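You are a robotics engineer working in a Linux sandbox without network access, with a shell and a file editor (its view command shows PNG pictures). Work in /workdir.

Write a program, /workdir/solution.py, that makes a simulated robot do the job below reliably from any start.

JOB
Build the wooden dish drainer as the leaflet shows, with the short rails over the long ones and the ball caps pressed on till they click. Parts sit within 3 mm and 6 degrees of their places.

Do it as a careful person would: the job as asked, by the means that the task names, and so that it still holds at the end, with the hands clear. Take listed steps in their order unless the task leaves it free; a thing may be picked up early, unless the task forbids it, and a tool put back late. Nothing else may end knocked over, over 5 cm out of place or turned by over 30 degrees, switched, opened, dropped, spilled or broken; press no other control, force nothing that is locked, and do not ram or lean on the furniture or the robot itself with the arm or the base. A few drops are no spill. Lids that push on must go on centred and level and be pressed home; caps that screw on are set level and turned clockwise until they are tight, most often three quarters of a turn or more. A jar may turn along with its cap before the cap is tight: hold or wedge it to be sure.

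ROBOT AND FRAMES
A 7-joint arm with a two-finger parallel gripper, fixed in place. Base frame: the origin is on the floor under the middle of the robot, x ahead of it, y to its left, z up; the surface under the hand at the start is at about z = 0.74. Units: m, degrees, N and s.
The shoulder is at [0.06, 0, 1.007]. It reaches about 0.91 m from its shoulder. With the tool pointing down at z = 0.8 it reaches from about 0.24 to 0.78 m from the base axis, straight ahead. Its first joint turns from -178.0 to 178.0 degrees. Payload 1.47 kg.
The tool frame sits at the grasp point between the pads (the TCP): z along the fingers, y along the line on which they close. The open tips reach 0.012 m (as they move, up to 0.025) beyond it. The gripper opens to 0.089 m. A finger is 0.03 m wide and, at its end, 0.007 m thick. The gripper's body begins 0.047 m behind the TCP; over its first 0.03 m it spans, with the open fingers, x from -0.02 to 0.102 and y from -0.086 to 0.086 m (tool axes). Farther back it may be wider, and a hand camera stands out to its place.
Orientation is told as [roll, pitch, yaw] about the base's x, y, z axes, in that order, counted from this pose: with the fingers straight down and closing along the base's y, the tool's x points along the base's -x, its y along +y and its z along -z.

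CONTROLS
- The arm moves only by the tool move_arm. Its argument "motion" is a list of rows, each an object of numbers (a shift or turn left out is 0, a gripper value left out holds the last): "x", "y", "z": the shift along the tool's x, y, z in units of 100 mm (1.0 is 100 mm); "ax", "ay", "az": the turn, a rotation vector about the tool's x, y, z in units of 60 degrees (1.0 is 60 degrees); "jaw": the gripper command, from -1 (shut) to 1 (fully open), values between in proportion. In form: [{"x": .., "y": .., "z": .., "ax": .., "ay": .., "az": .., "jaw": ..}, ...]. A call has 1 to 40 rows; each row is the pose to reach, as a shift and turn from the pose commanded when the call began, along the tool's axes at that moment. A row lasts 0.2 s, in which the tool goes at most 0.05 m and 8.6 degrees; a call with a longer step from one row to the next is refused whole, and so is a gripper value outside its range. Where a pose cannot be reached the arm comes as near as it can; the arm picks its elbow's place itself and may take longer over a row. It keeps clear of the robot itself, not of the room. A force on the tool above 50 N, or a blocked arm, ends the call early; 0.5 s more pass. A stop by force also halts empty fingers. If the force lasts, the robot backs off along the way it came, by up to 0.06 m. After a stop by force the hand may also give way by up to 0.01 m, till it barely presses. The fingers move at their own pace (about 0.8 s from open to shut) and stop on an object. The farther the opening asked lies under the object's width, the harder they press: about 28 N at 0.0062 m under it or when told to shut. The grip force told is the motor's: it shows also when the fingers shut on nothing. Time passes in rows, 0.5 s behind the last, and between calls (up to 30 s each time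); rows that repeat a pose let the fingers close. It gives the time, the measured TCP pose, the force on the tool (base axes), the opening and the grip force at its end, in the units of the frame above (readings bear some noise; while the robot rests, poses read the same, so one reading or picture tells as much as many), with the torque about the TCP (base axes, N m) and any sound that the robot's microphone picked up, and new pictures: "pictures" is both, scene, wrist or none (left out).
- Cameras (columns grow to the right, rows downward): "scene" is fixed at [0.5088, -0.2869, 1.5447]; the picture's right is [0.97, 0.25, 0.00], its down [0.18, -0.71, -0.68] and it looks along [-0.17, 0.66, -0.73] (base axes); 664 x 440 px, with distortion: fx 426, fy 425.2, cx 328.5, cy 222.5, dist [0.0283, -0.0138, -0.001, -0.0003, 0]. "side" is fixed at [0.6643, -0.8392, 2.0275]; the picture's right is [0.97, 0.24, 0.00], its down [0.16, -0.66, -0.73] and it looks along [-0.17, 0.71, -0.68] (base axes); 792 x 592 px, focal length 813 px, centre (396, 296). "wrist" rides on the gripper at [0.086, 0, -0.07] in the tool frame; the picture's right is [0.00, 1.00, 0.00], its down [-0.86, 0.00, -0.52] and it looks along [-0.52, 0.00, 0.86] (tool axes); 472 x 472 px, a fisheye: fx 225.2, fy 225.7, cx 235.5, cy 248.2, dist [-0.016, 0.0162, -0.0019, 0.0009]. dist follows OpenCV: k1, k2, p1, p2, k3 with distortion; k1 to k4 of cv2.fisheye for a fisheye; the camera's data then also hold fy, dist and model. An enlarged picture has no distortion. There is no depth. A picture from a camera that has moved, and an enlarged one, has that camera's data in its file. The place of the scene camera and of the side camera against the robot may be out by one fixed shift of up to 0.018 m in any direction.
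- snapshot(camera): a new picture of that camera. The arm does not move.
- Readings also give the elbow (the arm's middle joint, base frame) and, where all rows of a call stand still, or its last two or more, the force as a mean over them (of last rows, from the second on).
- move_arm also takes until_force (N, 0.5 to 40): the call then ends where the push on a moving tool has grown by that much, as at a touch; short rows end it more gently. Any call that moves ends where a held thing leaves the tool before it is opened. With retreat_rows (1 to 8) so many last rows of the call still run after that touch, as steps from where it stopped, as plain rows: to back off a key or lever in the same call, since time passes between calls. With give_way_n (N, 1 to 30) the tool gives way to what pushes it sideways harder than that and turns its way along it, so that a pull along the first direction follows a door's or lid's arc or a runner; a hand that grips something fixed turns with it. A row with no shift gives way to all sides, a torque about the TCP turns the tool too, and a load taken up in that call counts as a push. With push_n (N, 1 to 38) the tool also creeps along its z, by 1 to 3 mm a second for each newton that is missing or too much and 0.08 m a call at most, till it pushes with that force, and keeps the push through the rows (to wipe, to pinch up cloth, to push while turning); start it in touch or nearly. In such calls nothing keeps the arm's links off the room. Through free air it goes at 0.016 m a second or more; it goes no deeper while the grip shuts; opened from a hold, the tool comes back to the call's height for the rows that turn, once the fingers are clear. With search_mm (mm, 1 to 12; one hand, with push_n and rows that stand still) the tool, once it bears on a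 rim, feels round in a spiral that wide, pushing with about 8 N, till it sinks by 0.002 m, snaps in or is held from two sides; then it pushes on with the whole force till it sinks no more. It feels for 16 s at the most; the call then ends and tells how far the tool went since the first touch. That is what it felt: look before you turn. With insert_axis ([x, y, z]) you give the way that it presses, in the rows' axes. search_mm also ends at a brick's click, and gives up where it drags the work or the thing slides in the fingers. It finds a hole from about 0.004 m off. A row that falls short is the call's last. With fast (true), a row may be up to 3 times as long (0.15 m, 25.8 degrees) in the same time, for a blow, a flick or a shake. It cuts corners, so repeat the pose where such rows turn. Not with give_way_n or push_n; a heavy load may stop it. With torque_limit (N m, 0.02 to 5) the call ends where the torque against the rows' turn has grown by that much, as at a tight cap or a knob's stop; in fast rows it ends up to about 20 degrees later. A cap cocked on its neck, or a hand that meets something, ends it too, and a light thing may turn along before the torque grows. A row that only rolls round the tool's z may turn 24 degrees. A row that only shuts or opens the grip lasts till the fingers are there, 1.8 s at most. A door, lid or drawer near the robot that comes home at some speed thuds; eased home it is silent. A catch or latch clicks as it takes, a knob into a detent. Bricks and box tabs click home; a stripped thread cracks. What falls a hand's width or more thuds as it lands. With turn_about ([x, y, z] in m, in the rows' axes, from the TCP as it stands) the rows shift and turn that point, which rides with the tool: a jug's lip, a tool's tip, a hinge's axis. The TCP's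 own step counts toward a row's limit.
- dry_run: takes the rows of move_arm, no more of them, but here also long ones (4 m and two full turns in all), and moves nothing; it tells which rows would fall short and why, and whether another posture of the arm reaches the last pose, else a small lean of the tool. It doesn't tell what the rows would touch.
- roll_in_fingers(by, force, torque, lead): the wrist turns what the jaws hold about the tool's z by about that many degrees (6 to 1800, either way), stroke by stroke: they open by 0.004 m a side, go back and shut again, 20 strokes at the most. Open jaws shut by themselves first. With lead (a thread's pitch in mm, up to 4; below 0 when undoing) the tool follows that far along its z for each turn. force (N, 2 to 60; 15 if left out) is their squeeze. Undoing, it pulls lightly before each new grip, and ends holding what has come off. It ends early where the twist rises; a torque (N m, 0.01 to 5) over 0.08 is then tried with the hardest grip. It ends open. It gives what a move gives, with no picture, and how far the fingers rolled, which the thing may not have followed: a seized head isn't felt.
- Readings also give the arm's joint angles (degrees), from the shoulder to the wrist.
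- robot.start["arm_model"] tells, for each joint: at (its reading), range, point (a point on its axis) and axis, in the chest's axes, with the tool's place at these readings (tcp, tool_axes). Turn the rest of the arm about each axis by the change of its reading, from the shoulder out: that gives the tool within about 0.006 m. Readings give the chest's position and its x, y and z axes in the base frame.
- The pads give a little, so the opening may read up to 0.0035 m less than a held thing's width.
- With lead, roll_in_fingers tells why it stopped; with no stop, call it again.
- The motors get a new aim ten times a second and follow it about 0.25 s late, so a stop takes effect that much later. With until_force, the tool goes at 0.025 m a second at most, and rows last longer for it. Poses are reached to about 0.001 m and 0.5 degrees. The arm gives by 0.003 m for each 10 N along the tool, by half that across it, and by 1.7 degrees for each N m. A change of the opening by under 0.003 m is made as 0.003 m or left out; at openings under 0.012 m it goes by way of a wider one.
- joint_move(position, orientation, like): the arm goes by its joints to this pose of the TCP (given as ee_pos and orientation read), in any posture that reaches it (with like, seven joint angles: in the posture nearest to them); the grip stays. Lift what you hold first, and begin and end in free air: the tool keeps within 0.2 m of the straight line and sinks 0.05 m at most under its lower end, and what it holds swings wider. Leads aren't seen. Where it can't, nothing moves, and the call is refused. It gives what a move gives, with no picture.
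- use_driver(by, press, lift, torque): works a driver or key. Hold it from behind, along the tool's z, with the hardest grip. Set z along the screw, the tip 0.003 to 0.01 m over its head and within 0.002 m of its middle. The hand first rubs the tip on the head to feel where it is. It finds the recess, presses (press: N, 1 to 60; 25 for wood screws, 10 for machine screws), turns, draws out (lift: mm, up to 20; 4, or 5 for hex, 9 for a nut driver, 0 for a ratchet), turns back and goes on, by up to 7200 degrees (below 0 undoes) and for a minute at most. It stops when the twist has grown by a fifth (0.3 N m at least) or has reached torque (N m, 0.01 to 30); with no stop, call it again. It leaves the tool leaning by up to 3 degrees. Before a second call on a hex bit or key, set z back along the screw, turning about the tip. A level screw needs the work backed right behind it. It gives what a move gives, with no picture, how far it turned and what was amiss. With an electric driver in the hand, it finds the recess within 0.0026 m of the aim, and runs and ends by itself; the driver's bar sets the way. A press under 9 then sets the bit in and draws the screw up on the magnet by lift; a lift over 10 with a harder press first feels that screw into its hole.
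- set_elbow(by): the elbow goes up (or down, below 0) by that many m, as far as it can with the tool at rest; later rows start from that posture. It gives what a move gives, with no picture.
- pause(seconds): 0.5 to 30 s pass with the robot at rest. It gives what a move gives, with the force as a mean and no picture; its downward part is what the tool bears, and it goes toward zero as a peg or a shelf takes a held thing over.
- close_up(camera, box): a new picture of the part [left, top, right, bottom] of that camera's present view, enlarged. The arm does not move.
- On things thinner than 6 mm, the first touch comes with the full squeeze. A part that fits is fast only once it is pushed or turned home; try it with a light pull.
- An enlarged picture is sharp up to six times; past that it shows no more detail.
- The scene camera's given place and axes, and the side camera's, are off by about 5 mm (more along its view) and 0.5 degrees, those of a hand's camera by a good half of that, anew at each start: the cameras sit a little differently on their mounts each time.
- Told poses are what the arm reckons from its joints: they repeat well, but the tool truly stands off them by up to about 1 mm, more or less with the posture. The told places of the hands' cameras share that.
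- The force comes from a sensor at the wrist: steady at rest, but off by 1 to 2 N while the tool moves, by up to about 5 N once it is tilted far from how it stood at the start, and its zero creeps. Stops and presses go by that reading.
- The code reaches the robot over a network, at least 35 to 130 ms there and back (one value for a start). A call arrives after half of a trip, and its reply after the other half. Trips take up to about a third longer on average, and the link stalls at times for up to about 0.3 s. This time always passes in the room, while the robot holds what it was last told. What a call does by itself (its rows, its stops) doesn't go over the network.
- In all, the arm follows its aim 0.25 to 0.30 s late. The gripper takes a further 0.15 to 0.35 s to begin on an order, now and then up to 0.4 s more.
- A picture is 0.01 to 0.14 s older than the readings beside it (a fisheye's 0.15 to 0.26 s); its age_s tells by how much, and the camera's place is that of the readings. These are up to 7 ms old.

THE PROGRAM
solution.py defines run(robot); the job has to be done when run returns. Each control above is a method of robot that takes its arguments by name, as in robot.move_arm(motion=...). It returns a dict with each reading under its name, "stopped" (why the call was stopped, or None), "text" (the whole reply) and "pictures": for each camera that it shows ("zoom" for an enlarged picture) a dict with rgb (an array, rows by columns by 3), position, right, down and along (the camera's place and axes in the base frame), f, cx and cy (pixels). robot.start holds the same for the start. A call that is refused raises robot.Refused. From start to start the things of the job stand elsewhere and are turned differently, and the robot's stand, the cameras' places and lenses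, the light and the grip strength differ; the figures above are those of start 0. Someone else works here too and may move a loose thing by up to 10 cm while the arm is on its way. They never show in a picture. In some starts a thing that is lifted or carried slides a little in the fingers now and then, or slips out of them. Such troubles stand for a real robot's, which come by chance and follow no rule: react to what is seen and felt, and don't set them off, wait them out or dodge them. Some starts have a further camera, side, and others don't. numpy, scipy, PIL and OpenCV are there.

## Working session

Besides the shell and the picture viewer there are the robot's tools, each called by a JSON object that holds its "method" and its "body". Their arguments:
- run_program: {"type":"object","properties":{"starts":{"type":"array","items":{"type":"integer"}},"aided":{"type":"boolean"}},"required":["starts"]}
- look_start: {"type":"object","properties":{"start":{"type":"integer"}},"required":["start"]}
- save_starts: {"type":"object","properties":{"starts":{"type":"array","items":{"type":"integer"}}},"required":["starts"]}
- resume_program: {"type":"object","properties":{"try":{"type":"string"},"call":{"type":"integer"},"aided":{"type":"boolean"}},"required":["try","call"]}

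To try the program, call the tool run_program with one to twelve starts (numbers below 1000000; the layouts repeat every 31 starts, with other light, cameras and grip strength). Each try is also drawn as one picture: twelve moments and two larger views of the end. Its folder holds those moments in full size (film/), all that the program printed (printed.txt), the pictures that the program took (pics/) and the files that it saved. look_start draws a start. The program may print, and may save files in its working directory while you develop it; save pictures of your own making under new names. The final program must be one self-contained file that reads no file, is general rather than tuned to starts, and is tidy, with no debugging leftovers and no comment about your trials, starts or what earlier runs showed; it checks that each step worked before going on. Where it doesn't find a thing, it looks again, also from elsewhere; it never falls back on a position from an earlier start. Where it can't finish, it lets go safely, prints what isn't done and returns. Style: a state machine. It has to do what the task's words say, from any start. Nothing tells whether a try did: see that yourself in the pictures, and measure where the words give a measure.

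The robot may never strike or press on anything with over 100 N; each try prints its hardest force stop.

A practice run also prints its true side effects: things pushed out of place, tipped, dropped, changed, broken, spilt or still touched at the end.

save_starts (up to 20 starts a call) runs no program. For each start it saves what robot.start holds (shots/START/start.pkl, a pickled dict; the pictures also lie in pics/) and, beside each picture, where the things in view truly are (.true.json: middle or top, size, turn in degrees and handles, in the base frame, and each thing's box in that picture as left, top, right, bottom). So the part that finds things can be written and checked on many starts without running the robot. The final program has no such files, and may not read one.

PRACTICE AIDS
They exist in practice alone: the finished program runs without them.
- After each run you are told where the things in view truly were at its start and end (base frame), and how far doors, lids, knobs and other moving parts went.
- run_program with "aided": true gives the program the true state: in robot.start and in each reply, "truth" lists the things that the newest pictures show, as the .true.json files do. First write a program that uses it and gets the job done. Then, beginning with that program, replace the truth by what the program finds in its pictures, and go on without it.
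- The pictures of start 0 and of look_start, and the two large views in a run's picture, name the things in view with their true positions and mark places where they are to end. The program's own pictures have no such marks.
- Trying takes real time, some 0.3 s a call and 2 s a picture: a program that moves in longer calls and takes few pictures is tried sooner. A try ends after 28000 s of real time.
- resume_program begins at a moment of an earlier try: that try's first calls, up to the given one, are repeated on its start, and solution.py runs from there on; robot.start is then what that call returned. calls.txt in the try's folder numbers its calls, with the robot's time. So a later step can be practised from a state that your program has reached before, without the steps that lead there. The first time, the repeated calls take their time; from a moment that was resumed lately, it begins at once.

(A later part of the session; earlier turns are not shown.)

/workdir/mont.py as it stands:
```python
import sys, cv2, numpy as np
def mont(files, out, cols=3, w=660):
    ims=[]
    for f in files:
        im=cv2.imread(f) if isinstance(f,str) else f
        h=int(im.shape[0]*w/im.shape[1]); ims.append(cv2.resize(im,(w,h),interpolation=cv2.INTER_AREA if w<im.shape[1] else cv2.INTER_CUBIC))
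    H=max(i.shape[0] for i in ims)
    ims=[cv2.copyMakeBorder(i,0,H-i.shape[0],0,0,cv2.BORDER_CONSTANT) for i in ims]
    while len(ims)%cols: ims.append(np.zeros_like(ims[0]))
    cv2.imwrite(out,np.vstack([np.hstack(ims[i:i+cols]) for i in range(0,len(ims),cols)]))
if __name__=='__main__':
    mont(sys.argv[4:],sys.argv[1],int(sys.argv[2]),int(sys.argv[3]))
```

```bash
cd /workdir; cat dev/s7_eyes.py
```

```text
# ---------------------------------------------------------------- searching for loose parts

class Clues:
    """What a view shows that the known things do not explain: edge directions and green."""

    CHANNELS = np.array([[0.33, 2, -1], [0.33, 0, 2], [0.33, -2, -1]], np.float32)

    def __init__(self, view, low_solids):
        self.view = view
        smooth = cv2.GaussianBlur(view.rgb, (0, 0), 0.8)
        dy, dx = np.gradient(np.log(smooth + 12) @ self.CHANNELS, axis=(0, 1))
        xx, yy, xy = (np.sum(product, -1) for product in (dx * dx, dy * dy, dx * dy))
        scale = xx + yy + 0.01 ** 2 + cv2.GaussianBlur(np.minimum(xx + yy, 0.05 ** 2), (0, 0), 4)

        pixels = np.stack(np.meshgrid(np.arange(0, view.width, 2), np.arange(0, view.height, 2)), -1) + 0.5
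        covered = np.zeros(pixels.shape[:2], bool)
        for box in view.screens[len(low_solids):]:
            covered |= box.hides(view.eye, view.on_plane(pixels, TABLE))
        covered = cv2.dilate(covered.astype(np.uint8).repeat(2, 0).repeat(2, 1), np.ones((3, 3)))
        red, green, blue = np.moveaxis(smooth, -1, 0)
        self.green = np.clip(((green - np.maximum(red, blue)) / (green + 20) - 0.02) / 0.1, 0, 1)
        self.green[covered > 0] = np.nan

        wires = np.vstack([box.wires(150) for box in low_solids])
        wires = wires[view.inside(view.project(wires)) & ~view.hidden(wires)]
        for pixel, size in zip(view.project(wires), view.pixel_size(wires)):
            cv2.circle(covered, pixel.round().astype(int).tolist(), min(3, 1 + round(0.001 / size)), 1, -1)
        self.field = np.dstack([xx - yy, 2 * xy]) * ((1 - covered) / scale)[..., None]

    def edge_match(self, points, tangents, blur):
        """From -1 to 1: how well the picture shows edges along `tangents` at `points`, give or take `blur` pixels."""
        field = cv2.GaussianBlur(self.field, (0, 0), blur) * np.hypot(1, blur / 1.5)
        field /= np.maximum(1, np.linalg.norm(field, axis=-1, keepdims=True))
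        pixels = self.view.project(points)
        dx, dy = np.moveaxis(unit(self.view.project(points + 0.002 * tangents) - pixels), -1, 0)
        found = np.nan_to_num(self.view.lookup(pixels, field.astype(np.float32)))
        return found[..., 0] * (dy * dy - dx * dx) - found[..., 1] * 2 * dx * dy

    def greenness(self, points):
        return self.view.lookup(self.view.project(points), self.green)


class Search:
    """Finds a part in whatever way it stands or lies, by scoring many placements and refining the best."""

    STAGES = ((1.0, 400), (1.0, 200), (0.75, 100), (0.5, 50), (0.35, 30), (0.2, 20), (0.1, 12))
    BLANK = 0.25

    def __init__(self, kind, clues, floor, tops, rng):
        self.kind, self.clues, self.floor, self.tops, self.rng = kind, clues, floor, tops, rng

    def score(self, middles, axes, blur):
        total = 0
        for clue in self.clues:
            points, tangents, weights = self.kind.outline(middles, axes, clue.view.eye)
            match = clue.edge_match(points, tangents, blur / clue.view.pixel_size(middles.mean(0)))
            total += self.BLANK + np.sum(weights * np.where(weights < 0, match.clip(0), match - self.BLANK), 1)
            inside = middles[:, None] + np.linspace(-0.35, 0.35, 4)[:, None] * self.kind.length * axes[:, None]
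            total += 0.4 * (np.nan_to_num(clue.greenness(inside)).mean(1) - 0.5) * self.kind.is_green
        afloat = middles[:, 2] - self.kind.resting_height(self.tops, middles, axes)
        return total / len(self.clues) - 5 * np.clip(afloat - 0.005, 0, 1)

    def run(self, centre, spread, blur, count):
        """The best placements (score, pose) within about `spread` of `centre`, best first."""
        kind, rng = self.kind, self.rng
        middles = centre + rng.normal(size=(count, 3)) * spread * rng.uniform(0.05, 1.3, (count, 1))
        axes = kind.likely_axes(rng, count)
        if kind is not CAP:
            middles[:, 2] = np.where(rng.random(count) < 0.85, kind.resting_height(self.floor, middles, axes),
                                     kind.resting_height(self.tops, middles, axes))
        for fineness, keep in self.STAGES:
            scores = self.score(middles, axes, blur * fineness)
            order = np.argsort(0.02 * np.linalg.norm((middles - centre)[:, :2], axis=1) / max(spread, 0.03) - scores)
            cells = np.round(np.column_stack([middles[order, :2] / 0.012, axes[order] * 4])).astype(int)
            kept = order[np.sort(np.unique(cells, axis=0, return_index=True)[1])[:keep]]
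            found = [(scores[i], kind.pose_at(middles[i], axes[i])) for i in kept[:12]]
            middles, axes = self._scatter(middles[kept], axes[kept], blur * fineness)
        return found

    def _scatter(self, middles, axes, blur):
        """Copies of placements, all but the first of each shaken a little."""
        kind, rng, copies = self.kind, self.rng, 6000 // len(middles)
        middles, axes = np.repeat(middles, copies, 0), np.repeat(axes, copies, 0)
        shake = rng.random((len(middles), 1)) * blur
        shake[::copies] = 0
        slide = axes * rng.normal(size=shake.shape) * kind.length * 45
        middles = middles + shake * (1.5 * rng.normal(size=middles.shape) + slide)
        axes = unit(axes + shake * rng.normal(size=axes.shape) * 3 / kind.length)
        axes[(rng.random(len(axes)) < 0.1) & (shake[:, 0] > 0)] *= -1
        if kind is not CAP:
            middles[:, 2] = np.maximum(middles[:, 2], kind.resting_height(self.floor, middles, axes) - 0.002)
        return middles, axes


def find_balls(clues, floor, centre, half):
    """The middles of green balls within `half` of `centre`, clearest first."""
    points = ground_grid(centre, half, 0.0, 0.003)
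    points[..., 2] = floor.ground(points) + CAP.width / 2
    points = points[np.any([np.nan_to_num(clue.greenness(points)) > 0.4 for clue in clues], 0)]
    total, weight, found = np.zeros(len(points)), 0.0, []
    for clue in clues if len(points) else ():
        sight = unit(points - clue.view.eye)
        across = unit(np.cross(sight, X))
        ring = level(np.arange(0, 360, 36.0))[:, :2] @ np.stack([across, np.cross(sight, across)], 1)
        inner, outer = (clue.greenness(points[:, None] + radius * ring) for radius in (0.0095, 0.018))
        trust = np.isfinite(inner).mean(1) ** 2 * np.minimum(1, 0.0025 / clue.view.pixel_size(points)) ** 2
        inner = np.nansum(inner, 1) / np.isfinite(inner).sum(1).clip(1)
        total, weight = total + trust * (inner - np.nan_to_num(outer).mean(1)), weight + trust
    scores = total / (weight + 0.25)
    for i in np.argsort(-scores):
        if scores[i] > 0.4 and all(np.linalg.norm(points[i] - other) > 0.023 for other in found):
            found.append(points[i])
            dbg('ball', points[i], scores[i])
    return found


# ---------------------------------------------------------------- looking

class Eyes:
    """Takes pictures with the wrist camera and measures things in them."""

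    def __init__(self, robot, arm, world, pilot):
        self.robot, self.arm, self.world, self.pilot = robot, arm, world, pilot
        self.fix = np.zeros(6)
        self.mount = arm.pose.inverse() @ View(robot.start["pictures"]["wrist"], self.fix).told
        self.rng = np.random.default_rng(0)

    def screen(self, views, *sought):
        """Tells views what stands in their way, leaving out the parts that are being looked for."""
        solids = self.world.solids(self.pilot.load, *sought)
        for view in views:
            view.screens = solids + (view.hand if self.pilot.load in sought else view.hand + view.load)
        return views

    def _view(self, picture):
        view = View(picture, self.fix)
        boxes = [box.moved(self.arm.pose) for box in self.pilot.carried_boxes()]
        count = len(hand_boxes(0.0))
        view.hand, view.load = boxes[:count], boxes[count:]
        return self.screen([view])[0]

    def wide(self):
        return self._view(self.robot.snapshot(camera="wrist")["pictures"]["wrist"])

    def close(self, wide, points, margin):
        """An enlarged picture of the part of a wide view that shows some points."""
        pixels = wide.project(points)
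        low, high = pixels.min(0), pixels.max(0)
        half = np.clip((high - low).max() / 2 + margin / wide.pixel_size(np.mean(points, 0)), 40, 115)
        middle = np.clip((low + high) / 2, half + 1, wide.width - half - 1)
        box = [float(value) for value in (*(middle - half), *(middle + half))]
        return self._view(self.robot.close_up(camera="wrist", box=box)["pictures"]["zoom"])

    def look(self, margin, *groups):
        """A wide view, and a close one of each group of points."""
        wide = self.wide()
        return [wide] + [self.close(wide, np.array(points), margin) for points in groups]

    def aimed_at(self, target, twist, lean, distance, off_axis=0.0):
        """The tool pose that shows a target from a distance, `off_axis` degrees above the picture's middle."""
        axes = tool_axes(bearing(target - self.arm.shoulder) + twist, lean)
        sight = self.mount(distance * turn(X, off_axis) @ Z)
        return Pose(target - axes @ sight, axes)

    def vantage(self, target, earlier, distance, sought=None):
        """A reachable pose with a clear sight of a target, from a side unlike those of `earlier` views."""
        solids = self.world.solids(self.pilot.load, sought)
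        cloud, relief = skin(self.pilot.carried_boxes() + hand_boxes(FULL_GAP)), Relief(self.world.solids(self.pilot.load))
        solids = [box for box in solids if box.distance(target) > 0.002]
        rim = target + 0.014 * np.vstack([np.eye(3), -np.eye(3)[:2]])
        best, choice = np.inf, None
        for twist in range(-135, 136, 45):
            for lean, off_axis in ((0, 0), (-12, 0), (25, 0), (20, 25), (35, 30)):
                for away in distance + np.array([0.0, 0.05, 0.1]):
                    pose = self.aimed_at(target, twist, lean, away, off_axis)
                    if relief.headroom(pose(cloud)) > self.pilot.HEADROOM and self.arm.posture(pose).easy:
                        eye = pose(self.mount.p)
                        apart = min([angle_between(eye - target, view.eye - target) for view in earlier], default=60)
                        blocked = np.any([box.hides(eye, rim) for box in solids], 0).mean()
                        cost = 8 * blocked + max(0, 60 - apart) / 15 + 10 * away + self.arm.aim.gap_to(pose)[1] / 120
                        if cost < best:
                            best, choice = cost, pose
                        break
        if choice is None:
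            raise Setback("there is nowhere to look from")
        return choice

    def calibrate(self, views):
        """Finds how the camera really sits on the hand, from views of the board from several sides."""
        for reach in (0.006, 0.003, 0.0015):
            board, sightings = self.world.board.pose, []
            for view in views:
                _, seen, points = observe_edges(view, place_edges(BOARD_EDGES, board), reach)
                noise = 2000 * np.maximum(view.pixel_size(points[seen]) * 0.3, reach / 8)
                sightings.append((view.told, BOARD_EDGES[seen], unit(points[seen] - view.eye) @ view.pose.R, noise))

            def moved_board(values):
                return board.nudged(np.array([values[6], values[7], 0, 0, 0, values[8]]))

            def errors(values):
                found = [values[:6] / [3, 3, 3, 0.3, 0.3, 0.3]]
                for told, edges, rays, noise in sightings:
                    camera, placed = told.nudged(values[:6]), place_edges(edges, moved_board(values))
                    found.append(edge_errors(camera.p, rays @ camera.R.T, placed) / noise)
                return np.concatenate(found)

            values = least_squares(errors, np.r_[self.fix, 0, 0, 0], loss="soft_l1").x
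            self.fix, self.world.board.pose = values[:6], moved_board(values)
            for view in views:
                view.pose = view.told.nudged(self.fix)

    def find_base(self, base, views, centre, half):
        """Searches for the board or a tray. Returns the search's score and the fit of the best place."""
        edges = self.world.edges(base)
        for view in views:
            view.screens = view.hand + view.load
        score, pose = search_flat(views, edges, base.top, centre, half, np.arange(0, 360, 3), 0.004)[0]
        fit = Fit(lambda eye: edges, pose, views, [8, 8, 0, 0, 0, 3], (0.008, 0.003, 0.0015))
        dbg('found', base.name, score, fit.share, fit.pose.p, fit.pose.yaw)
        return score, fit

    def track(self, base, views, least=0.35):
        """Brings the pose of the board or a tray up to date. False if it is not where it was."""
        edges = self.world.edges(base)
        sought = [part for part in self.world.parts if part.base is base and base is not self.world.board]
        fit = Fit(lambda eye: edges, base.pose, self.screen(views, *sought), [8, 8, 0, 0, 0, 3], (0.005, 0.002, 0.001))
        dbg(base.name, fit.change, fit.doubt, fit.support, fit.share)
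        if fit.share >= least:
            self.world.move(base, fit.pose)
        return fit.share >= least

    def fit_part(self, part, views, spread, reaches, frame=None, start=None):
        return Fit(part.kind.edges, start or part.pose, self.screen(views, part), spread, reaches, frame)

    def fit_load(self, views):
        """How the load sits in the hand: as it was taken, unless a slide explains the pictures clearly better."""
        part, tool = self.pilot.load, self.arm.pose
        part.pose = tool @ self.pilot.grip
        stayed = self.fit_part(part, views, [0.5, 0.5, 0.5, 0.3, 0.3, 0.3], (0.0015, 0.0008), tool)
        swing = 0.45 / part.kind.length
        slides = [(x, 0, z, 0, pitch, 0) for z in (0, 4, 8) for x, pitch in ((0, 0), (4, 0), (-4, 0), (0, swing), (0, -swing))]
        slid = max((self.fit_part(part, views, [2, 0.5, 2, 0.3, swing / 2, 0.3], (0.003, 0.0015, 0.0008), tool,
                                  tool.nudged(np.array(slide)) @ self.pilot.grip) for slide in slides),
                   key=lambda fit: fit.support)
        dbg_fit('stayed', part, views, stayed)
        if slid.support > 1.15 * stayed.support + 4:
            dbg_fit('SLID', part, views, slid)
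        return slid if slid.support > 1.15 * stayed.support + 4 else stayed

    def clues(self, views, *sought):
        return [Clues(view, self.world.low_solids()) for view in self.screen(views, *sought)]

    def search(self, part, views, centre, spread):
        """The likeliest placements (score, pose) of a part near `centre`."""
        floor = self.world.floor()
        tops = Relief(self.world.solids(part))
        search = Search(part.kind, self.clues(views, part), floor, tops, self.rng)
        return search.run(centre, spread, 0.0008, 12000) if part.kind is CAP else search.run(centre, spread, 0.002, 60000)

    def balls(self, views, centre, half, *sought):
        return find_balls(self.clues(views, *sought), self.world.floor(), centre, half)
```

```bash
cd /workdir; cat dev/s8_job.py; cat dev/dbg.py; cat dev/build.sh; cat dev/e6.py
```

```text
# ---------------------------------------------------------------- the job

class Job:
    """The state machine. Each state is a method that returns the next state, or None at the end."""

    def __init__(self, robot):
        self.robot = robot
        self.arm, self.world = Arm(robot), World()
        self.pilot = Pilot(self.arm, self.world)
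        self.eyes = Eyes(robot, self.arm, self.world, self.pilot)
        self.seat = self.part = self.hold = None

    def run(self):
        state = self.find_board
        while state:
            dbg('==', state.__name__, self.arm.reply['time_s'], self.arm.joints)
            state = state()

    def overlook(self, heading, radius=0.38):
        return Pose(at_height(self.arm.shoulder + radius * level(heading), 1.1), tool_axes(heading, 18))

    def find_board(self):
        views = [View(picture, np.zeros(6)) for picture in self.robot.start["pictures"].values()]
        ahead = self.arm.shoulder + 0.3 * level(bearing(self.arm.pose.p - self.arm.shoulder))
        found = [search_flat([view], BOARD_EDGES, BOARD_TOP, ahead, 0.65, np.arange(0, 360, 3), 0.004)[0]
                 for view in views]
        dbg([(round(s, 2), p.p.round(3)) for s, p in found])
        guess = max(found, key=lambda option: option[0])[1]
        self.arm.jump(self.overlook(bearing(guess.p - self.arm.shoulder)))
        self.arm.run([self.arm.aim] * 2)
        view = self.eyes.wide()
        score, pose = search_flat([view], BOARD_EDGES, BOARD_TOP, guess.p, 0.1, np.arange(0, 360, 2))[0]
        self.world.board = self.eyes.fit_flat(BOARD_EDGES, pose, [view]).pose
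        dbg(score, self.world.board.p, self.world.board.yaw)
        self.views = [view]
        return self.survey

    def survey(self):
        world, eyes = self.world, self.eyes
        heading = bearing(world.board.p - self.arm.shoulder)
        views = self.views
        for side in (38, -38):
            self.pilot.travel(self.overlook(heading + side, 0.42))
            views.append(eyes.wide())
        all_round = np.arange(0, 360, 3)
        behind = world.board.p + 0.22 * level(heading)
        score, pose = search_flat(views, LEAFLET_EDGES, TABLE, behind, 0.25, heading + np.arange(-150, -29, 3), 0.005,
                                  tint=(0, 0, 1))[0]
        world.leaflet = pose
        dbg('leaflet', score, pose.p, pose.yaw)
        corners = world.board([(x, y, 0) for x, y in CORNER_HOLES])
        near = []
        for twist, lean, distance in ((-80, 0, 0.27), (80, 0, 0.27), (0, 14, 0.27)):
            pose = eyes.aimed_at(world.board.p, twist, lean, distance)
            self.pilot.travel(pose)
            near += eyes.look(0.01, corners)
        eyes.calibrate(views + near)
        dbg('fix', eyes.fix, world.board.p, world.board.yaw)
        score, pose = search_flat(views, PEG_TRAY_EDGES, TRAY_TOP, world.board.p, 0.5, all_round, 0.004)[0]
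        fit = eyes.fit_flat(PEG_TRAY_EDGES, pose, views)
        world.peg_tray = fit.pose
        dbg('peg tray', score, fit.share, fit.pose.p, fit.pose.yaw)
        score, pose = search_flat(views, RAIL_TRAY_EDGES, TRAY_TOP, world.board.p, 0.5, all_round, 0.004)[0]
        fit = eyes.fit_flat(RAIL_TRAY_EDGES, pose, views)
        world.rail_tray = fit.pose
        dbg('rail tray', score, fit.share, fit.pose.p, fit.pose.yaw)
        world.parts = ([Part(PEG, world.peg_tray @ Pose((x, y, 0))) for x, y in TRAY_PEGS]
                       + [Part(POST, world.peg_tray @ Pose((x, y, 0.002))) for x, y in TRAY_POSTS]
                       + [Part(kind, world.rail_tray @ pose) for kind, pose in TRAY_RAILS])
        score, pose = eyes.find_pot(views, world.peg_tray.p, 0.25)
        dbg('pot', score, pose.p)
        world.parts.append(Part(POT, pose))
        return self.choose

    def choose(self):
        taken = [part.seat for part in self.world.parts]
        self.seat = next((seat for seat in SEATS if seat not in taken), None)
        if self.seat is None:
            return None
        loose = [part for part in self.world.parts if part.kind is self.seat.kind and not part.seat]
        self.part = min(loose, key=lambda part: np.linalg.norm(part.middle - self.world.board.p))
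        return self.approach

    def ends(self, part):
        """Groups of points on a part that are worth a close view."""
        kind = part.kind
        if kind.is_round:
            return [[part.pose.p, part.pose(kind.height * Z)]]
        return [[part.pose((x, 0, 0)), part.pose((0.7 * x, 0, 0))] for x in kind.holes]

    def approach(self):
        part, kind = self.part, self.part.kind
        hold = self.pilot.plan(part, self.world.board @ self.seat.pose)
        if hold is None:
            raise Setback("no grasp")
        dbg('hold', kind.name, self.arm.polar(hold))
        mount = part.pose.inverse() @ hold
        self.pilot.travel(hold, kind.opening)
        views = self.eyes.look(kind.width, *self.ends(part))
        fit = self.eyes.fit_part(part, views, [3, 3, 0, 0, 0, 0 if kind.is_round else 2], (0.012, 0.005, 0.002, 0.001) if kind is POT else (0.005, 0.002, 0.001))
        if fit.share < 0.3:
            raise Setback("not there")
        part.pose = fit.pose
        self.hold = part.pose @ mount
        return self.pick

    def pick(self):
        arm, part = self.arm, self.part
        arm.line(Pose(at_height(self.hold.p, arm.aim.p[2] - 0.005), self.hold.R), 0.005)
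        stopped = arm.line(self.hold, 0.005, rest=1, until_force=6)
        dbg('down', stopped, (arm.pose.p - self.hold.p) * 1000, arm.force)
        if stopped:
            raise Setback(stopped)
        grip = arm.pose.inverse() @ part.pose
        arm.grip(0)
        dbg('shut', arm.gap, arm.force, arm.torque)
        if abs(arm.gap - part.kind.width) > 0.004:
            raise Setback("missed")
        self.pilot.load, self.pilot.grip = part, grip.shifted(-grip(part.kind.middle)[1] * Y)
        self.pilot.rise(0.03)
        return self.carry

    def carry(self):
        goal = self.pilot.placing_pose(self.world.board @ self.seat.pose)
        if goal is None:
            raise Setback("no way to place")
        dbg('goal', self.arm.polar(goal))
        self.pilot.travel(goal.shifted((self.seat.entry + 0.012) * Z))
        return self.align

    def aligned(self):
        """The tool pose, nearest the present one, that has the load in its seat."""
        seat, held = self.world.board @ self.seat.pose, self.arm.pose @ self.pilot.grip
        spin = (seat.inverse() @ held).yaw
        spin = spin if self.part.kind.is_round else 180 * round(spin / 180)
        return seat @ Pose(R=turn(Z, spin)) @ self.pilot.grip.inverse()

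    def align(self):
        arm, part, kind, seat = self.arm, self.part, self.part.kind, self.seat
        part.pose = arm.pose @ self.pilot.grip
        target = self.world.board @ seat.pose
        if kind.is_round:
            views = self.eyes.look(kind.width, [part.pose.p, target(seat.entry * Z)], [part.pose(kind.height * Z)])
        else:
            views = self.eyes.look(0.02, *self.ends(part))
        if not self.eyes.track_board(views):
            raise Setback("board gone")
        self.eyes.fit_part(part, views, [5, 0.5, 5, 0.3, 8, 0.3], (0.008, 0.003, 0.0015, 0.0008), arm.pose)
        fit = self.eyes.fit_part(part, views, [0.5, 0.5, 0.5, 0.3, 0.3, 0.3], (0.0015, 0.0008), arm.pose)
        self.pilot.grip = arm.pose.inverse() @ fit.pose
        return self.insert

    def insert(self):
        arm, seat = self.arm, self.seat
        goal = self.aligned()
        arm.line(goal.shifted((seat.entry + 0.008) * Z), 0.005)
        arm.line(goal.shifted((seat.entry + 0.003) * Z), 0.003, rest=2)
        idle = arm.force
        dbg('over', (arm.pose.p - goal.p) * 1000, arm.pose.gap_to(goal)[1], idle)
        stopped = arm.line(goal.shifted(-0.008 * Z), 0.003, until_force=5)
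        dbg('in', (stopped or '')[:30], (arm.pose.p - goal.p) * 1000, arm.force - idle)
        if arm.pose.p[2] - goal.p[2] > 0.003:
            arm.press(9, 8, give_way_n=1.5)
            dbg('PRESS', arm.reply['stopped'], (arm.pose.p - goal.p) * 1000, arm.force - idle)
            arm.ease(idle)
            dbg('eased', (arm.pose.p - goal.p) * 1000, arm.force - idle)
        if arm.pose.p[2] - goal.p[2] > seat.entry - 0.005:
            arm.press(8, 3, search_mm=4)
            dbg('SEARCH', arm.reply['stopped'], (arm.pose.p - goal.p) * 1000, arm.force - idle)
            arm.ease(idle)
        return self.release

    def release(self):
        arm, part, kind, seat = self.arm, self.part, self.part.kind, self.seat
        part.pose, part.seat = self.world.board @ seat.pose, seat
        arm.grip(kind.opening)
        self.pilot.load = None
        self.pilot.rise()
        views = self.eyes.look(0.03, *self.ends(part))
        self.eyes.track_board(views)
        self.eyes.fit_part(part, views, [2, 2, 3, 2, 2, 0 if kind.is_round else 1], (0.004, 0.002, 0.001))
        return self.choose


def run(robot):
    Job(robot).run()


# ---- development only
import pickle, time, traceback, os
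LOG=[]; TRUTH=[[]]; ALLT=[]
_F=open('debug.txt','w')
def dbg(*a):
    print(*[np.array2string(x,precision=4 if np.abs(x).max(initial=0)<1.3 and len(x)==3 else 2,suppress_small=True,max_line_width=300) if isinstance(x,np.ndarray) else (round(float(x),4) if isinstance(x,(float,np.floating)) else x) for x in a],file=_F,flush=True)
_N=[0]; _DUMP=open('fits.pkl','wb')
def dbg_truth(name,p):
    ts=[t for t in TRUTH[0] if name.split()[-1] in t['name']]
    if not ts: return ''
    t=min(ts,key=lambda t:np.linalg.norm(np.array(t['centre'])-p))
    return f"TRUE-est {np.round((np.array(t['centre'])-p)*1000,1)} tilt {t['tilt']} yaw {t['yaw']}"
def dbg_fit(tag,part,views,fit):
    dbg(tag,part.kind.name,fit.pose.p,fit.change,fit.support,fit.share)
    ims=[]
    for v in views[-4:]:
        im=np.ascontiguousarray(v.rgb[...,::-1].astype(np.uint8))
        if im.shape[:2]!=(472,472): continue
        e=place_edges(part.kind.edges(fit.pose.inverse()(v.eye)),fit.pose); hid=v.hidden(e[:,:3])
        for u,h in zip(v.project(e[:,:3]),hid):
            if np.all(np.abs(u)<2000): cv2.circle(im,(int(u[0]*16),int(u[1]*16)),14,(255,0,0) if h else (0,0,255),-1,cv2.LINE_AA,4)
        ims.append(im)
    _N[0]+=1; dbg('   pic',_N[0],'tilt',round(float(angle_between(fit.pose.R[:,2],Z)),1),dbg_truth(part.kind.name,fit.pose(part.kind.middle)))
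    if ims:
        im=np.hstack(ims); cv2.putText(im,str(_N[0]),(4,20),0,.7,(0,255,255),2); cv2.imwrite(f'f{_N[0]:03d}.jpg',im)
    B=lambda bs:[(b.pose.p,b.pose.R,b.half) for b in bs]
    pickle.dump(dict(n=_N[0],kind=part.kind.name,prior=(part.pose.p,part.pose.R),fit=(fit.pose.p,fit.pose.R),truth=TRUTH[0],tool=_TOOL[0],
        views=[dict(pic=PICS.get(id(v.dist) if 0 else v.told.p.tobytes()+v.centre.tobytes()),pose=(v.pose.p,v.pose.R),screens=B(v.screens)) for v in views]),_DUMP); _DUMP.flush()
PICS={}; _CALL=[0]; _TOOL=[None]
_run=run
class _Spy:
    def __init__(s,r): s._r=r; s.start=r.start; s.Refused=r.Refused
    def __getattr__(s,name):
        f=getattr(s._r,name)
        def g(**k):
            r=f(**k); _CALL[0]+=1
            if r.get('truth'): TRUTH[0]=r['truth']; ALLT.append(r['truth'])
            if 'ee_pos' in r: _TOOL[0]=(r['ee_pos'],r['orientation'])
            for c,p in (r.get('pictures') or {}).items():
                PICS[np.array(p['position'],float).tobytes()+np.array([p['cx'],p['cy']]).tobytes()]=f'{_CALL[0]:03d}_{c}'
            t=r.get('text','')
            snd=[l for l in t.split('\n') if 'sound' in l or 'heard' in l or 'click' in l or 'thud' in l]
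            if snd or (r.get('stopped') and 'as was asked' not in r['stopped']): dbg('   !! call',_CALL[0],name,r.get('stopped'),snd,[k for k in r if 'sound' in k or 'hear' in k])
            return r
        return g
def run(robot):
    robot.start.setdefault('arm_model',{'point':[0,[.06,0,0]]})
    try: _run(_Spy(robot))
    except Exception as e:
        dbg('CRASH',traceback.format_exc()); print('crash',repr(e)[:100])
    dbg('cpu',time.process_time(),'calls',_CALL[0])
#!/bin/bash
# usage: dev/build.sh [extra files...]  -> solution.py
cd /workdir; cat dev/s[0-9]*.py "$@" > solution.py; python3 -m py_compile solution.py && wc -l solution.py


import random
def _job_run(self):
    state=self.find_board; rnd=random.Random(int(abs(self.arm.pose.p[0])*1e4)+int(self.robot.start['pictures']['wrist']['rgb'].sum())%1000)
    drops={rnd.randrange(0,3),rnd.randrange(3,6),rnd.randrange(6,10),rnd.randrange(6,10),rnd.randrange(10,14),14}
    skipped=[]; cases=[]
    def choose():
        taken=[p.seat for p in self.world.parts]+skipped
        self.seat=next((s for s in SEATS if s not in taken),None)
        if self.seat is None: return None
        loose=[p for p in self.world.parts if p.kind is self.seat.kind and not p.seat]
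        self.part=min(loose,key=lambda p:np.linalg.norm(p.middle-self.world.board.p))
        return self.approach
    self.choose=choose
    while state:
        dbg('==',state.__name__,self.arm.reply['time_s'],self.arm.joints)
        try:
            if state.__name__=='carry' and SEATS.index(self.seat) in drops:
                goal=self.pilot.placing_pose(self.world.board@self.seat.pose).shifted((self.seat.entry+.012)*Z)
                cloud=skin(self.pilot.carried_boxes()); relief=Relief(self.world.solids(but=self.part))
                rows=self.pilot.route(self.pilot.lifted(goal,cloud,relief),cloud,relief)
                n=rnd.randrange(1,len(rows)); st=self.arm.run(rows[:n])
                if st: raise Setback(st)
                self.arm.grip(self.part.kind.width+.006)
                raise Setback('injected: left the tool')
            state=state()
        except Setback as e:
            dbg('SETBACK',self.part and self.part.kind.name,str(e))
            skipped.append(self.seat); self.world.parts.remove(self.part)
            if 'left the tool' in str(e):
                was=self.arm.pose@self.pilot.grip if self.pilot.load else self.part.pose
                self.pilot.load=None
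                self.robot.pause(seconds=3); first=_CALL[0]; self.arm.resync()
                self.pilot.rise(.03)
                target=at_height(was(self.part.kind.middle),TABLE+.02); views=[]; tools=[]
                for k in range(3):
                    try:
                        self.pilot.travel(self.eyes.vantage(target,views,.25),FULL_GAP)
                    except Setback as e2:
                        dbg('no view',e2); break
                    vs=self.eyes.look(.13,[target]); views.append(vs[0]); tools.append((_CALL[0]-1,self.arm.pose.p,self.arm.pose.R))
                    if k==0: self.robot.snapshot(camera='scene')
                w=self.world; P=lambda p:(p.p,p.R)
                cases.append(dict(kind=self.part.kind.name,why=str(e),was=P(was),tools=tools,fix=self.eyes.fix,truth=TRUTH[0],board=P(w.board),peg_tray=P(w.peg_tray),rail_tray=P(w.rail_tray),leaflet=P(w.leaflet),parts=[(p.kind.name,P(p.pose)) for p in w.parts],all=ALLT[-7:]))
                pickle.dump(cases,open('cases.pkl','wb'))
            else:
                if self.pilot.load: self.arm.grip(self.part.kind.opening)
                self.pilot.load=None; self.pilot.rise()
            state=choose
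Job.run=_job_run
```

View /workdir/start0/pics/000_scene.png

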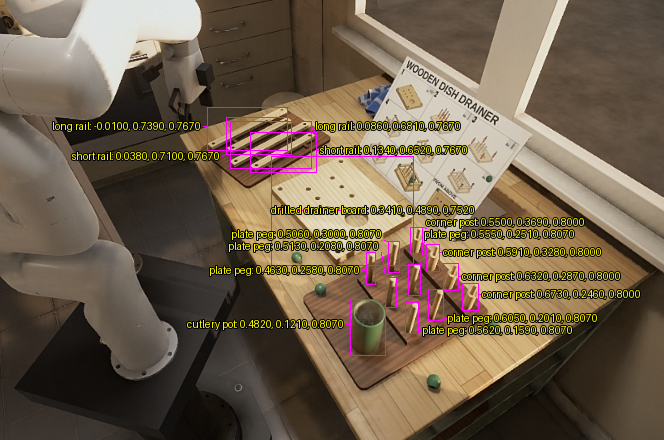

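```bash
cd /workdir; cat dev/s0_head.py; cat dev/off.py; cat dev/cases.py; cat dev/t11.py; cat dev/t4.py; ls runs; ls v | head -80
```

```text
"""Builds the wooden dish drainer: pegs, posts, long rails, short rails, ball caps, cutlery pot."""
import cv2
import numpy as np
from scipy import ndimage
from scipy.optimize import least_squares
from scipy.spatial.transform import Rotation

X, Y, Z = np.eye(3)
import pickle,sys,glob
sys.path.insert(0,'/workdir')
from mont import mont
for f in sorted(glob.glob('/workdir/dev/s[0-9]*.py')): exec(compile(open(f).read(),f,'exec'))
dbg=lambda *a:None
dbg_fit=dbg
def rect(v,pose,xr,yr,res,grid=0.02):
    u,w=np.meshgrid(np.arange(*xr,res),np.arange(yr[1],yr[0],-res))
    im=np.nan_to_num(v.sample(pose(np.stack([u,w,0*u],-1))))[...,::-1].astype(np.uint8).copy()
    if grid:
        ov=im.copy()
        for g in np.arange(np.ceil(xr[0]/grid)*grid,xr[1],grid):
            k=int(round((g-xr[0])/res)); cv2.line(ov,(k,0),(k,9999),(255,128,0),1); cv2.putText(im,f'{g*1000:.0f}',(k,10),0,.33,(0,255,255)); cv2.putText(ov,f'{g*1000:.0f}',(k,10),0,.33,(0,255,255))
        for g in np.arange(np.ceil(yr[0]/grid)*grid,yr[1],grid):
            k=int(round((yr[1]-g)/res)); cv2.line(ov,(0,k),(9999,k),(255,128,0),1); cv2.putText(im,f'{g*1000:.0f}',(0,k),0,.33,(0,255,255)); cv2.putText(ov,f'{g*1000:.0f}',(0,k),0,.33,(0,255,255))
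        im=cv2.addWeighted(im,.65,ov,.35,0)
    return im
def truth(r,name): return [t for t in r['truth'] if name in t['name']]
def draw(v,edges,pose=None,scale=2,col=(0,0,255),im=None):
    if im is None: im=cv2.resize(v.rgb[...,::-1].astype(np.uint8),None,fx=scale,fy=scale,interpolation=cv2.INTER_CUBIC)
    P=edges[:,:3] if pose is None else pose(edges[:,:3])
    for u in (v.project(P)+.5)*scale-.5:
        if np.all(np.abs(u)<5000): cv2.circle(im,(int(u[0]*16),int(u[1]*16)),16,col,-1,cv2.LINE_AA,4)
    return im
import json
def loadpic(path):
    j=json.load(open(path+'.json')); j['rgb']=cv2.imread(path+'.png')[...,::-1]; return j
import os,functools
@functools.lru_cache(None)
def picmap(d):
    calls=[int(l.split()[0]) for l in open(d+'/calls.txt') if 'snapshot' in l or 'close_up' in l]
    files=sorted((f[:-4] for f in os.listdir(d+'/pics') if f.endswith('.png') and not f.startswith('000')),key=lambda f:int(f.split('_')[0]))
    return dict(zip(calls,files))
def callpic(d,n): return loadpic(d+'/pics/'+picmap(d)[n])
exec(open('/workdir/dev/off.py').read())
KINDS={k.name:k for k in (PEG,POST,POT,LONG_RAIL,SHORT_RAIL)}
def load_cases(run='012'):
    out=[]
    for d in sorted(glob.glob(f'/workdir/runs/{run}_start*')):
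        for c in pickle.load(open(d+'/cases.pkl','rb')): c['dir']=d; out.append(c)
    return out
def setup(c):
    w=World()
    for k in ('board','peg_tray','rail_tray'): getattr(w,k).pose=Pose(*c[k])
    w.leaflet=Pose(*c['leaflet'])
    w.parts=[Part(KINDS[n],Pose(*p)) for n,p in c['parts']]
    views=[]
    for n,p,R in c['tools']:
        for k in (n,n+1):
            v=View(callpic(c['dir'],k),c['fix']); v.hand=[b.moved(Pose(p,R)) for b in hand_boxes(FULL_GAP)]; v.load=[]
            v.screens=w.solids()+v.hand; views.append(v)
    return w,views
def true_lost(c,cases):
    prev=[t for o in cases if o['dir']==c['dir'] and o is not c and o['tools'][0][0]<c['tools'][0][0] for t in [o.get('t')] if t and o['kind']==c['kind']]
    known=[Pose(*p)(KINDS[n].middle) for n,p in c['parts'] if n==c['kind']]+[np.array(t['centre']) for t in prev]
    ts={tuple(t['centre']):t for T in c['all'] for t in T if c['kind'].split()[-1 if 'rail' not in c['kind'] else 0] in t['name']}
    ts=[t for t in ts.values() if all(np.linalg.norm(np.array(t['centre'])-k)>.006 for k in known)]
    c['t']=ts[-1] if ts else None
    return c['t']
exec(open('/workdir/dev/cases.py').read())
import time
for x in sys.argv[1:]: exec(x)
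cs=load_cases(); rng=np.random.default_rng(0); res=[]; mar=[]; found=[]
for i,c in enumerate(cs):
    if i in (11,22,23,34,35,41,29,40): continue
    w,vs=setup(c); vs=vs[0::2]
    was=Pose(*c['was'])(KINDS[c['kind']].middle)
    lost=[t for t in c['truth'] if 'board' not in t['name'] and all(np.linalg.norm(np.array(t['centre'])-p.middle)>.006 for p in w.parts)]
    clues=[Clues(v,w.low_solids()) for v in vs]
    for kind in KINDS.values():
        ts=[t for t in lost if kind.name in t['name'] and np.linalg.norm((np.array(t['centre'])-was)[:2])<.13]
        if not ts: continue
        t0=time.time(); F=Search(kind,clues,w.floor(),Relief(w.solids()),rng).run(at_height(was,.77),.07,.002,60000)
        s=np.array([f[0] for f in F]); m=np.array([f[1](kind.middle) for f in F])
        d=np.array([[np.linalg.norm(np.array(t['centre'])-x) for t in lost if kind.name in t['name']] for x in m]).min(1)
        good=d<.008; far=np.array([min(np.linalg.norm(np.array(t['centre'])-x) for t in lost) for x in m])>.03
        k=np.argmax(good) if good.any() else -1
        f=Fit(kind.edges,F[0][1],vs,[3,3,3,3,3,0 if kind.is_round else 2],(.003,.0015))
        e=min(np.linalg.norm(np.array(t['centre'])-f.pose(kind.middle)) for t in lost)
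        g=Fit(kind.edges,F[np.argmax(far)][1],vs,[3,3,3,3,3,0 if kind.is_round else 2],(.003,.0015))
        print(i,kind.name,[t['tilt'] for t in ts],'rank',k,'s',round(s[0],2),'err',round(d[0]*1000,1),'fit',round(e*1000,1),round(f.share,2),round(angle_between(f.pose.R[:,2],Z)),'| false',(round(s[far][0],2),round(g.share,2)) if far.any() else '-',round(time.time()-t0,1))
        res.append(k); found.append((i,kind.name,f.pose.p,f.pose.R,e))
print(np.mean(np.array(res)==0),np.mean(np.array(res)>=0),len(res))
pickle.dump(found,open('/workdir/v/found.pkl','wb'))
exec(open('/workdir/dev/off.py').read())
def crop(pic,p,size=.024,n=160):
    v=View(pic,np.zeros(6)); d=unit(p-v.eye); u=unit(np.cross(d,Z)); w=np.cross(d,u)
    t=np.linspace(-size,size,n); a,b=np.meshgrid(t,t)
    for _ in range(2):
        G=p+a[...,None]*u+b[...,None]*w; im=np.nan_to_num(v.sample(G))
        m=(im[...,1]-im[...,0])/(im[...,1]+20)>.08
        if m.sum()>20: p=G[m].mean(0)
    G=p+a[...,None]*u+b[...,None]*w; im=np.nan_to_num(v.sample(G))
    return np.clip(255*(im[...,::-1]/255)**.75,0,255).astype(np.uint8)
if __name__=='__main__':
  ims=[]
  for s in (0,1,2,3,5,6,8,9,10,11):
    L=pickle.load(open(f'runs/008_start{s}/log.pkl','rb'))
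    for i in range(4):
        row=[crop(e[3],e[2]) for e in L if e[0]!='survey' and e[1]==i]
        if not row: continue
        cv2.putText(row[0],f'{s}.{i}',(2,14),0,.5,(0,255,255))
        ims+=row+[0*row[0]]*(4-len(row))
  mont(ims,'v/m1.png',12,160)
002_start0
003_start10
004_start1
005_start1
006_start31
006_start32
006_start33
006_start34
006_start35
006_start36
006_start37
006_start38
006_start39
006_start40
006_start41
006_start42
007_start2
008_start0
008_start1
008_start10
008_start11
008_start2
008_start3
008_start5
008_start6
008_start8
008_start9
009_start1
010_start1
011_start0
011_start2
011_start3
011_start4
011_start5
011_start6
012_start1
012_start10
012_start11
012_start31
012_start35
012_start7
012_start8
012_start9
a.png
fails.pkl
found.pkl
m1.png
m2.png
m3.png
o0.txt
o1.txt
```

```bash
cd /workdir; python3 dev/t4.py 2>&1 | tail -3; python3 -c "
import cv2; im=cv2.imread('v/m1.png'); print(im.shape)"
```

```text
(1920, 1920, 3)
```

View /workdir/v/m1.png

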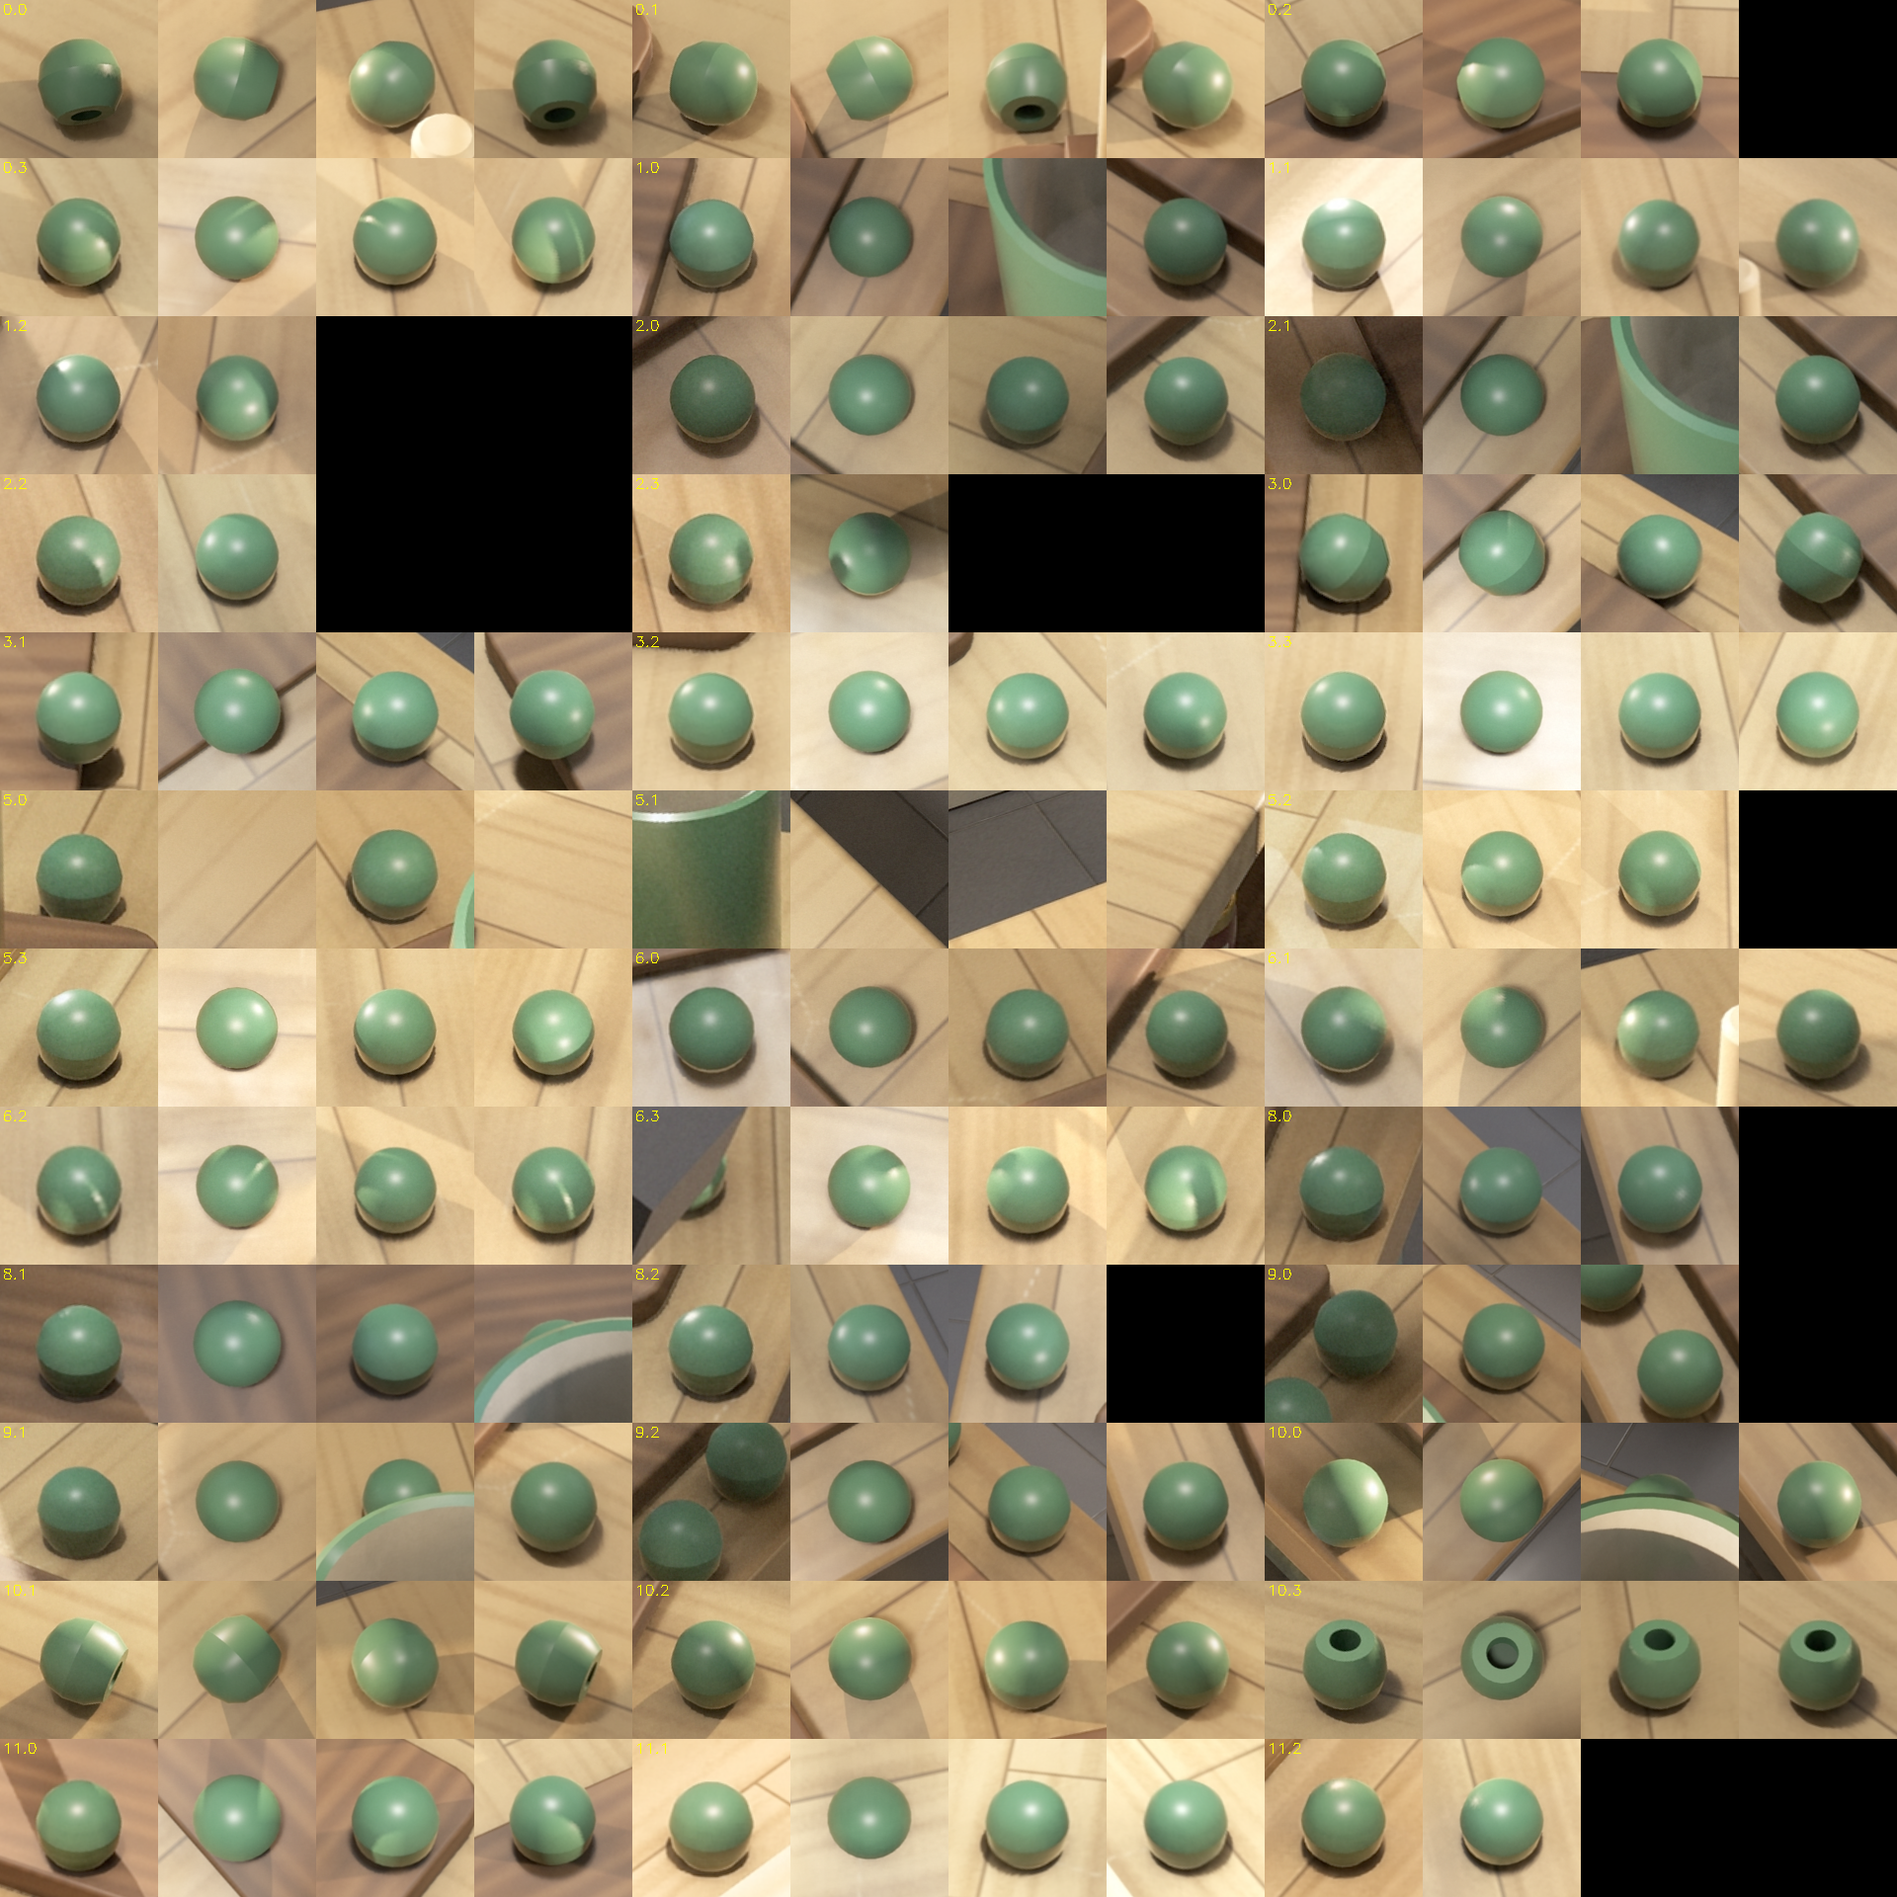

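```bash
cd /workdir; for d in runs/011_start* runs/012_start*; do grep -E "^(peg tray|pot) " $d/debug.txt | head -2 | tr '\n' ' '; echo; done; grep -h '!!' runs/012_start1/debug.txt | head -5; python3 - <<'E'
import pickle,numpy as np,glob
for s in range(31,43):
    L=pickle.load(open(f'/workdir/runs/006_start{s}/log.pkl','rb'))
    T={tuple(t['centre']):t for r in L for t in r.get('truth',[])}
    pegs=np.array([k for k,t in T.items() if 'peg' in t['name']]); posts=np.array([k for k,t in T.items() if 'post' in t['name']]); pot=np.array([k for k,t in T.items() if 'pot' in t['name']])
    y=(posts.mean(0)-pegs.mean(0))[:2]; y/=np.linalg.norm(y); x=np.array([y[1],-y[0]]); d=(pot[0]-pegs.mean(0))[:2]
    print(s,len(pegs),len(posts),np.round([d@x,d@y+.012],3), set(t['name'] for t in T.values()) if s==31 else '')
E
```

```text
peg tray 0.4666 0.5746 [0.5263 0.2206 0.752 ] -44.9881 pot 0.2881 [0.4763 0.1226 0.752 ] 
peg tray 0.4825 0.5992 [ 0.4794 -0.2651  0.752 ] -89.8078 pot 0.7427 [ 0.3694 -0.2991  0.752 ] 
peg tray 0.4245 0.5764 [0.6663 0.1505 0.752 ] -45.0742 pot 1.1946 [0.6323 0.0325 0.752 ] 
peg tray 0.5446 0.5285 [ 0.4285 -0.2145  0.752 ] -89.8503 pot 0.5787 [ 0.3425 -0.2165  0.752 ] 
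peg tray 0.4132 0.5866 [0.6305 0.1864 0.752 ] -44.8896 pot 0.4515 [0.5765 0.0924 0.752 ] 
peg tray 0.4031 0.5253 [0.6316 0.1869 0.752 ] -44.9585 pot 0.474 [0.5776 0.0809 0.752 ] 
peg tray 0.5065 0.5377 [ 0.43   -0.3142  0.752 ] -89.8174 pot 0.6851 [ 0.316  -0.3442  0.752 ] 
peg tray 0.5116 0.5462 [ 0.4789 -0.1641  0.752 ] -89.9248 pot 0.3901 [ 0.3729 -0.2181  0.752 ] 
peg tray 0.459 0.5783 [ 0.4788 -0.364   0.752 ] -89.8887 pot 0.6752 [ 0.3608 -0.39    0.752 ] 
peg tray 0.4747 0.5919 [0.5256 0.2216 0.752 ] -45.0107 pot 0.593 [0.4796 0.1196 0.752 ] 
peg tray 0.5248 0.5776 [ 0.4294 -0.2146  0.752 ] -89.772 pot 0.6484 [ 0.3434 -0.2166  0.752 ] 
peg tray 0.4281 0.5799 [0.6656 0.1502 0.752 ] -45.0967 pot 1.3626 [0.6316 0.0322 0.752 ] 
peg tray 0.4549 0.5699 [0.5605 0.2583 0.752 ] -44.9629 pot 0.9171 [0.5425 0.1643 0.752 ] 
peg tray 0.3884 0.5374 [0.561  0.2569 0.752 ] -44.9094 pot 0.3682 [0.507  0.1789 0.752 ] 
31 6 4 [ 0.04  -0.102] {'cutlery pot', 'drilled drainer board', 'corner post', 'plate peg', 'short rail', 'long rail'}
32 6 4 [ 0.031 -0.113] 
33 6 4 [ 0.035 -0.109] 
34 6 4 [ 0.06  -0.108] 
35 6 4 [ 0.004 -0.085] 
36 6 4 [ 0.037 -0.105] 
37 6 4 [ 0.037 -0.113] 
38 6 4 [ 0.06  -0.108] 
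39 6 4 [ 0.053 -0.078] 
40 6 4 [ 0.031 -0.076] 
41 6 4 [ 0.06  -0.108] 
42 6 4 [ 0.028 -0.119] 
```

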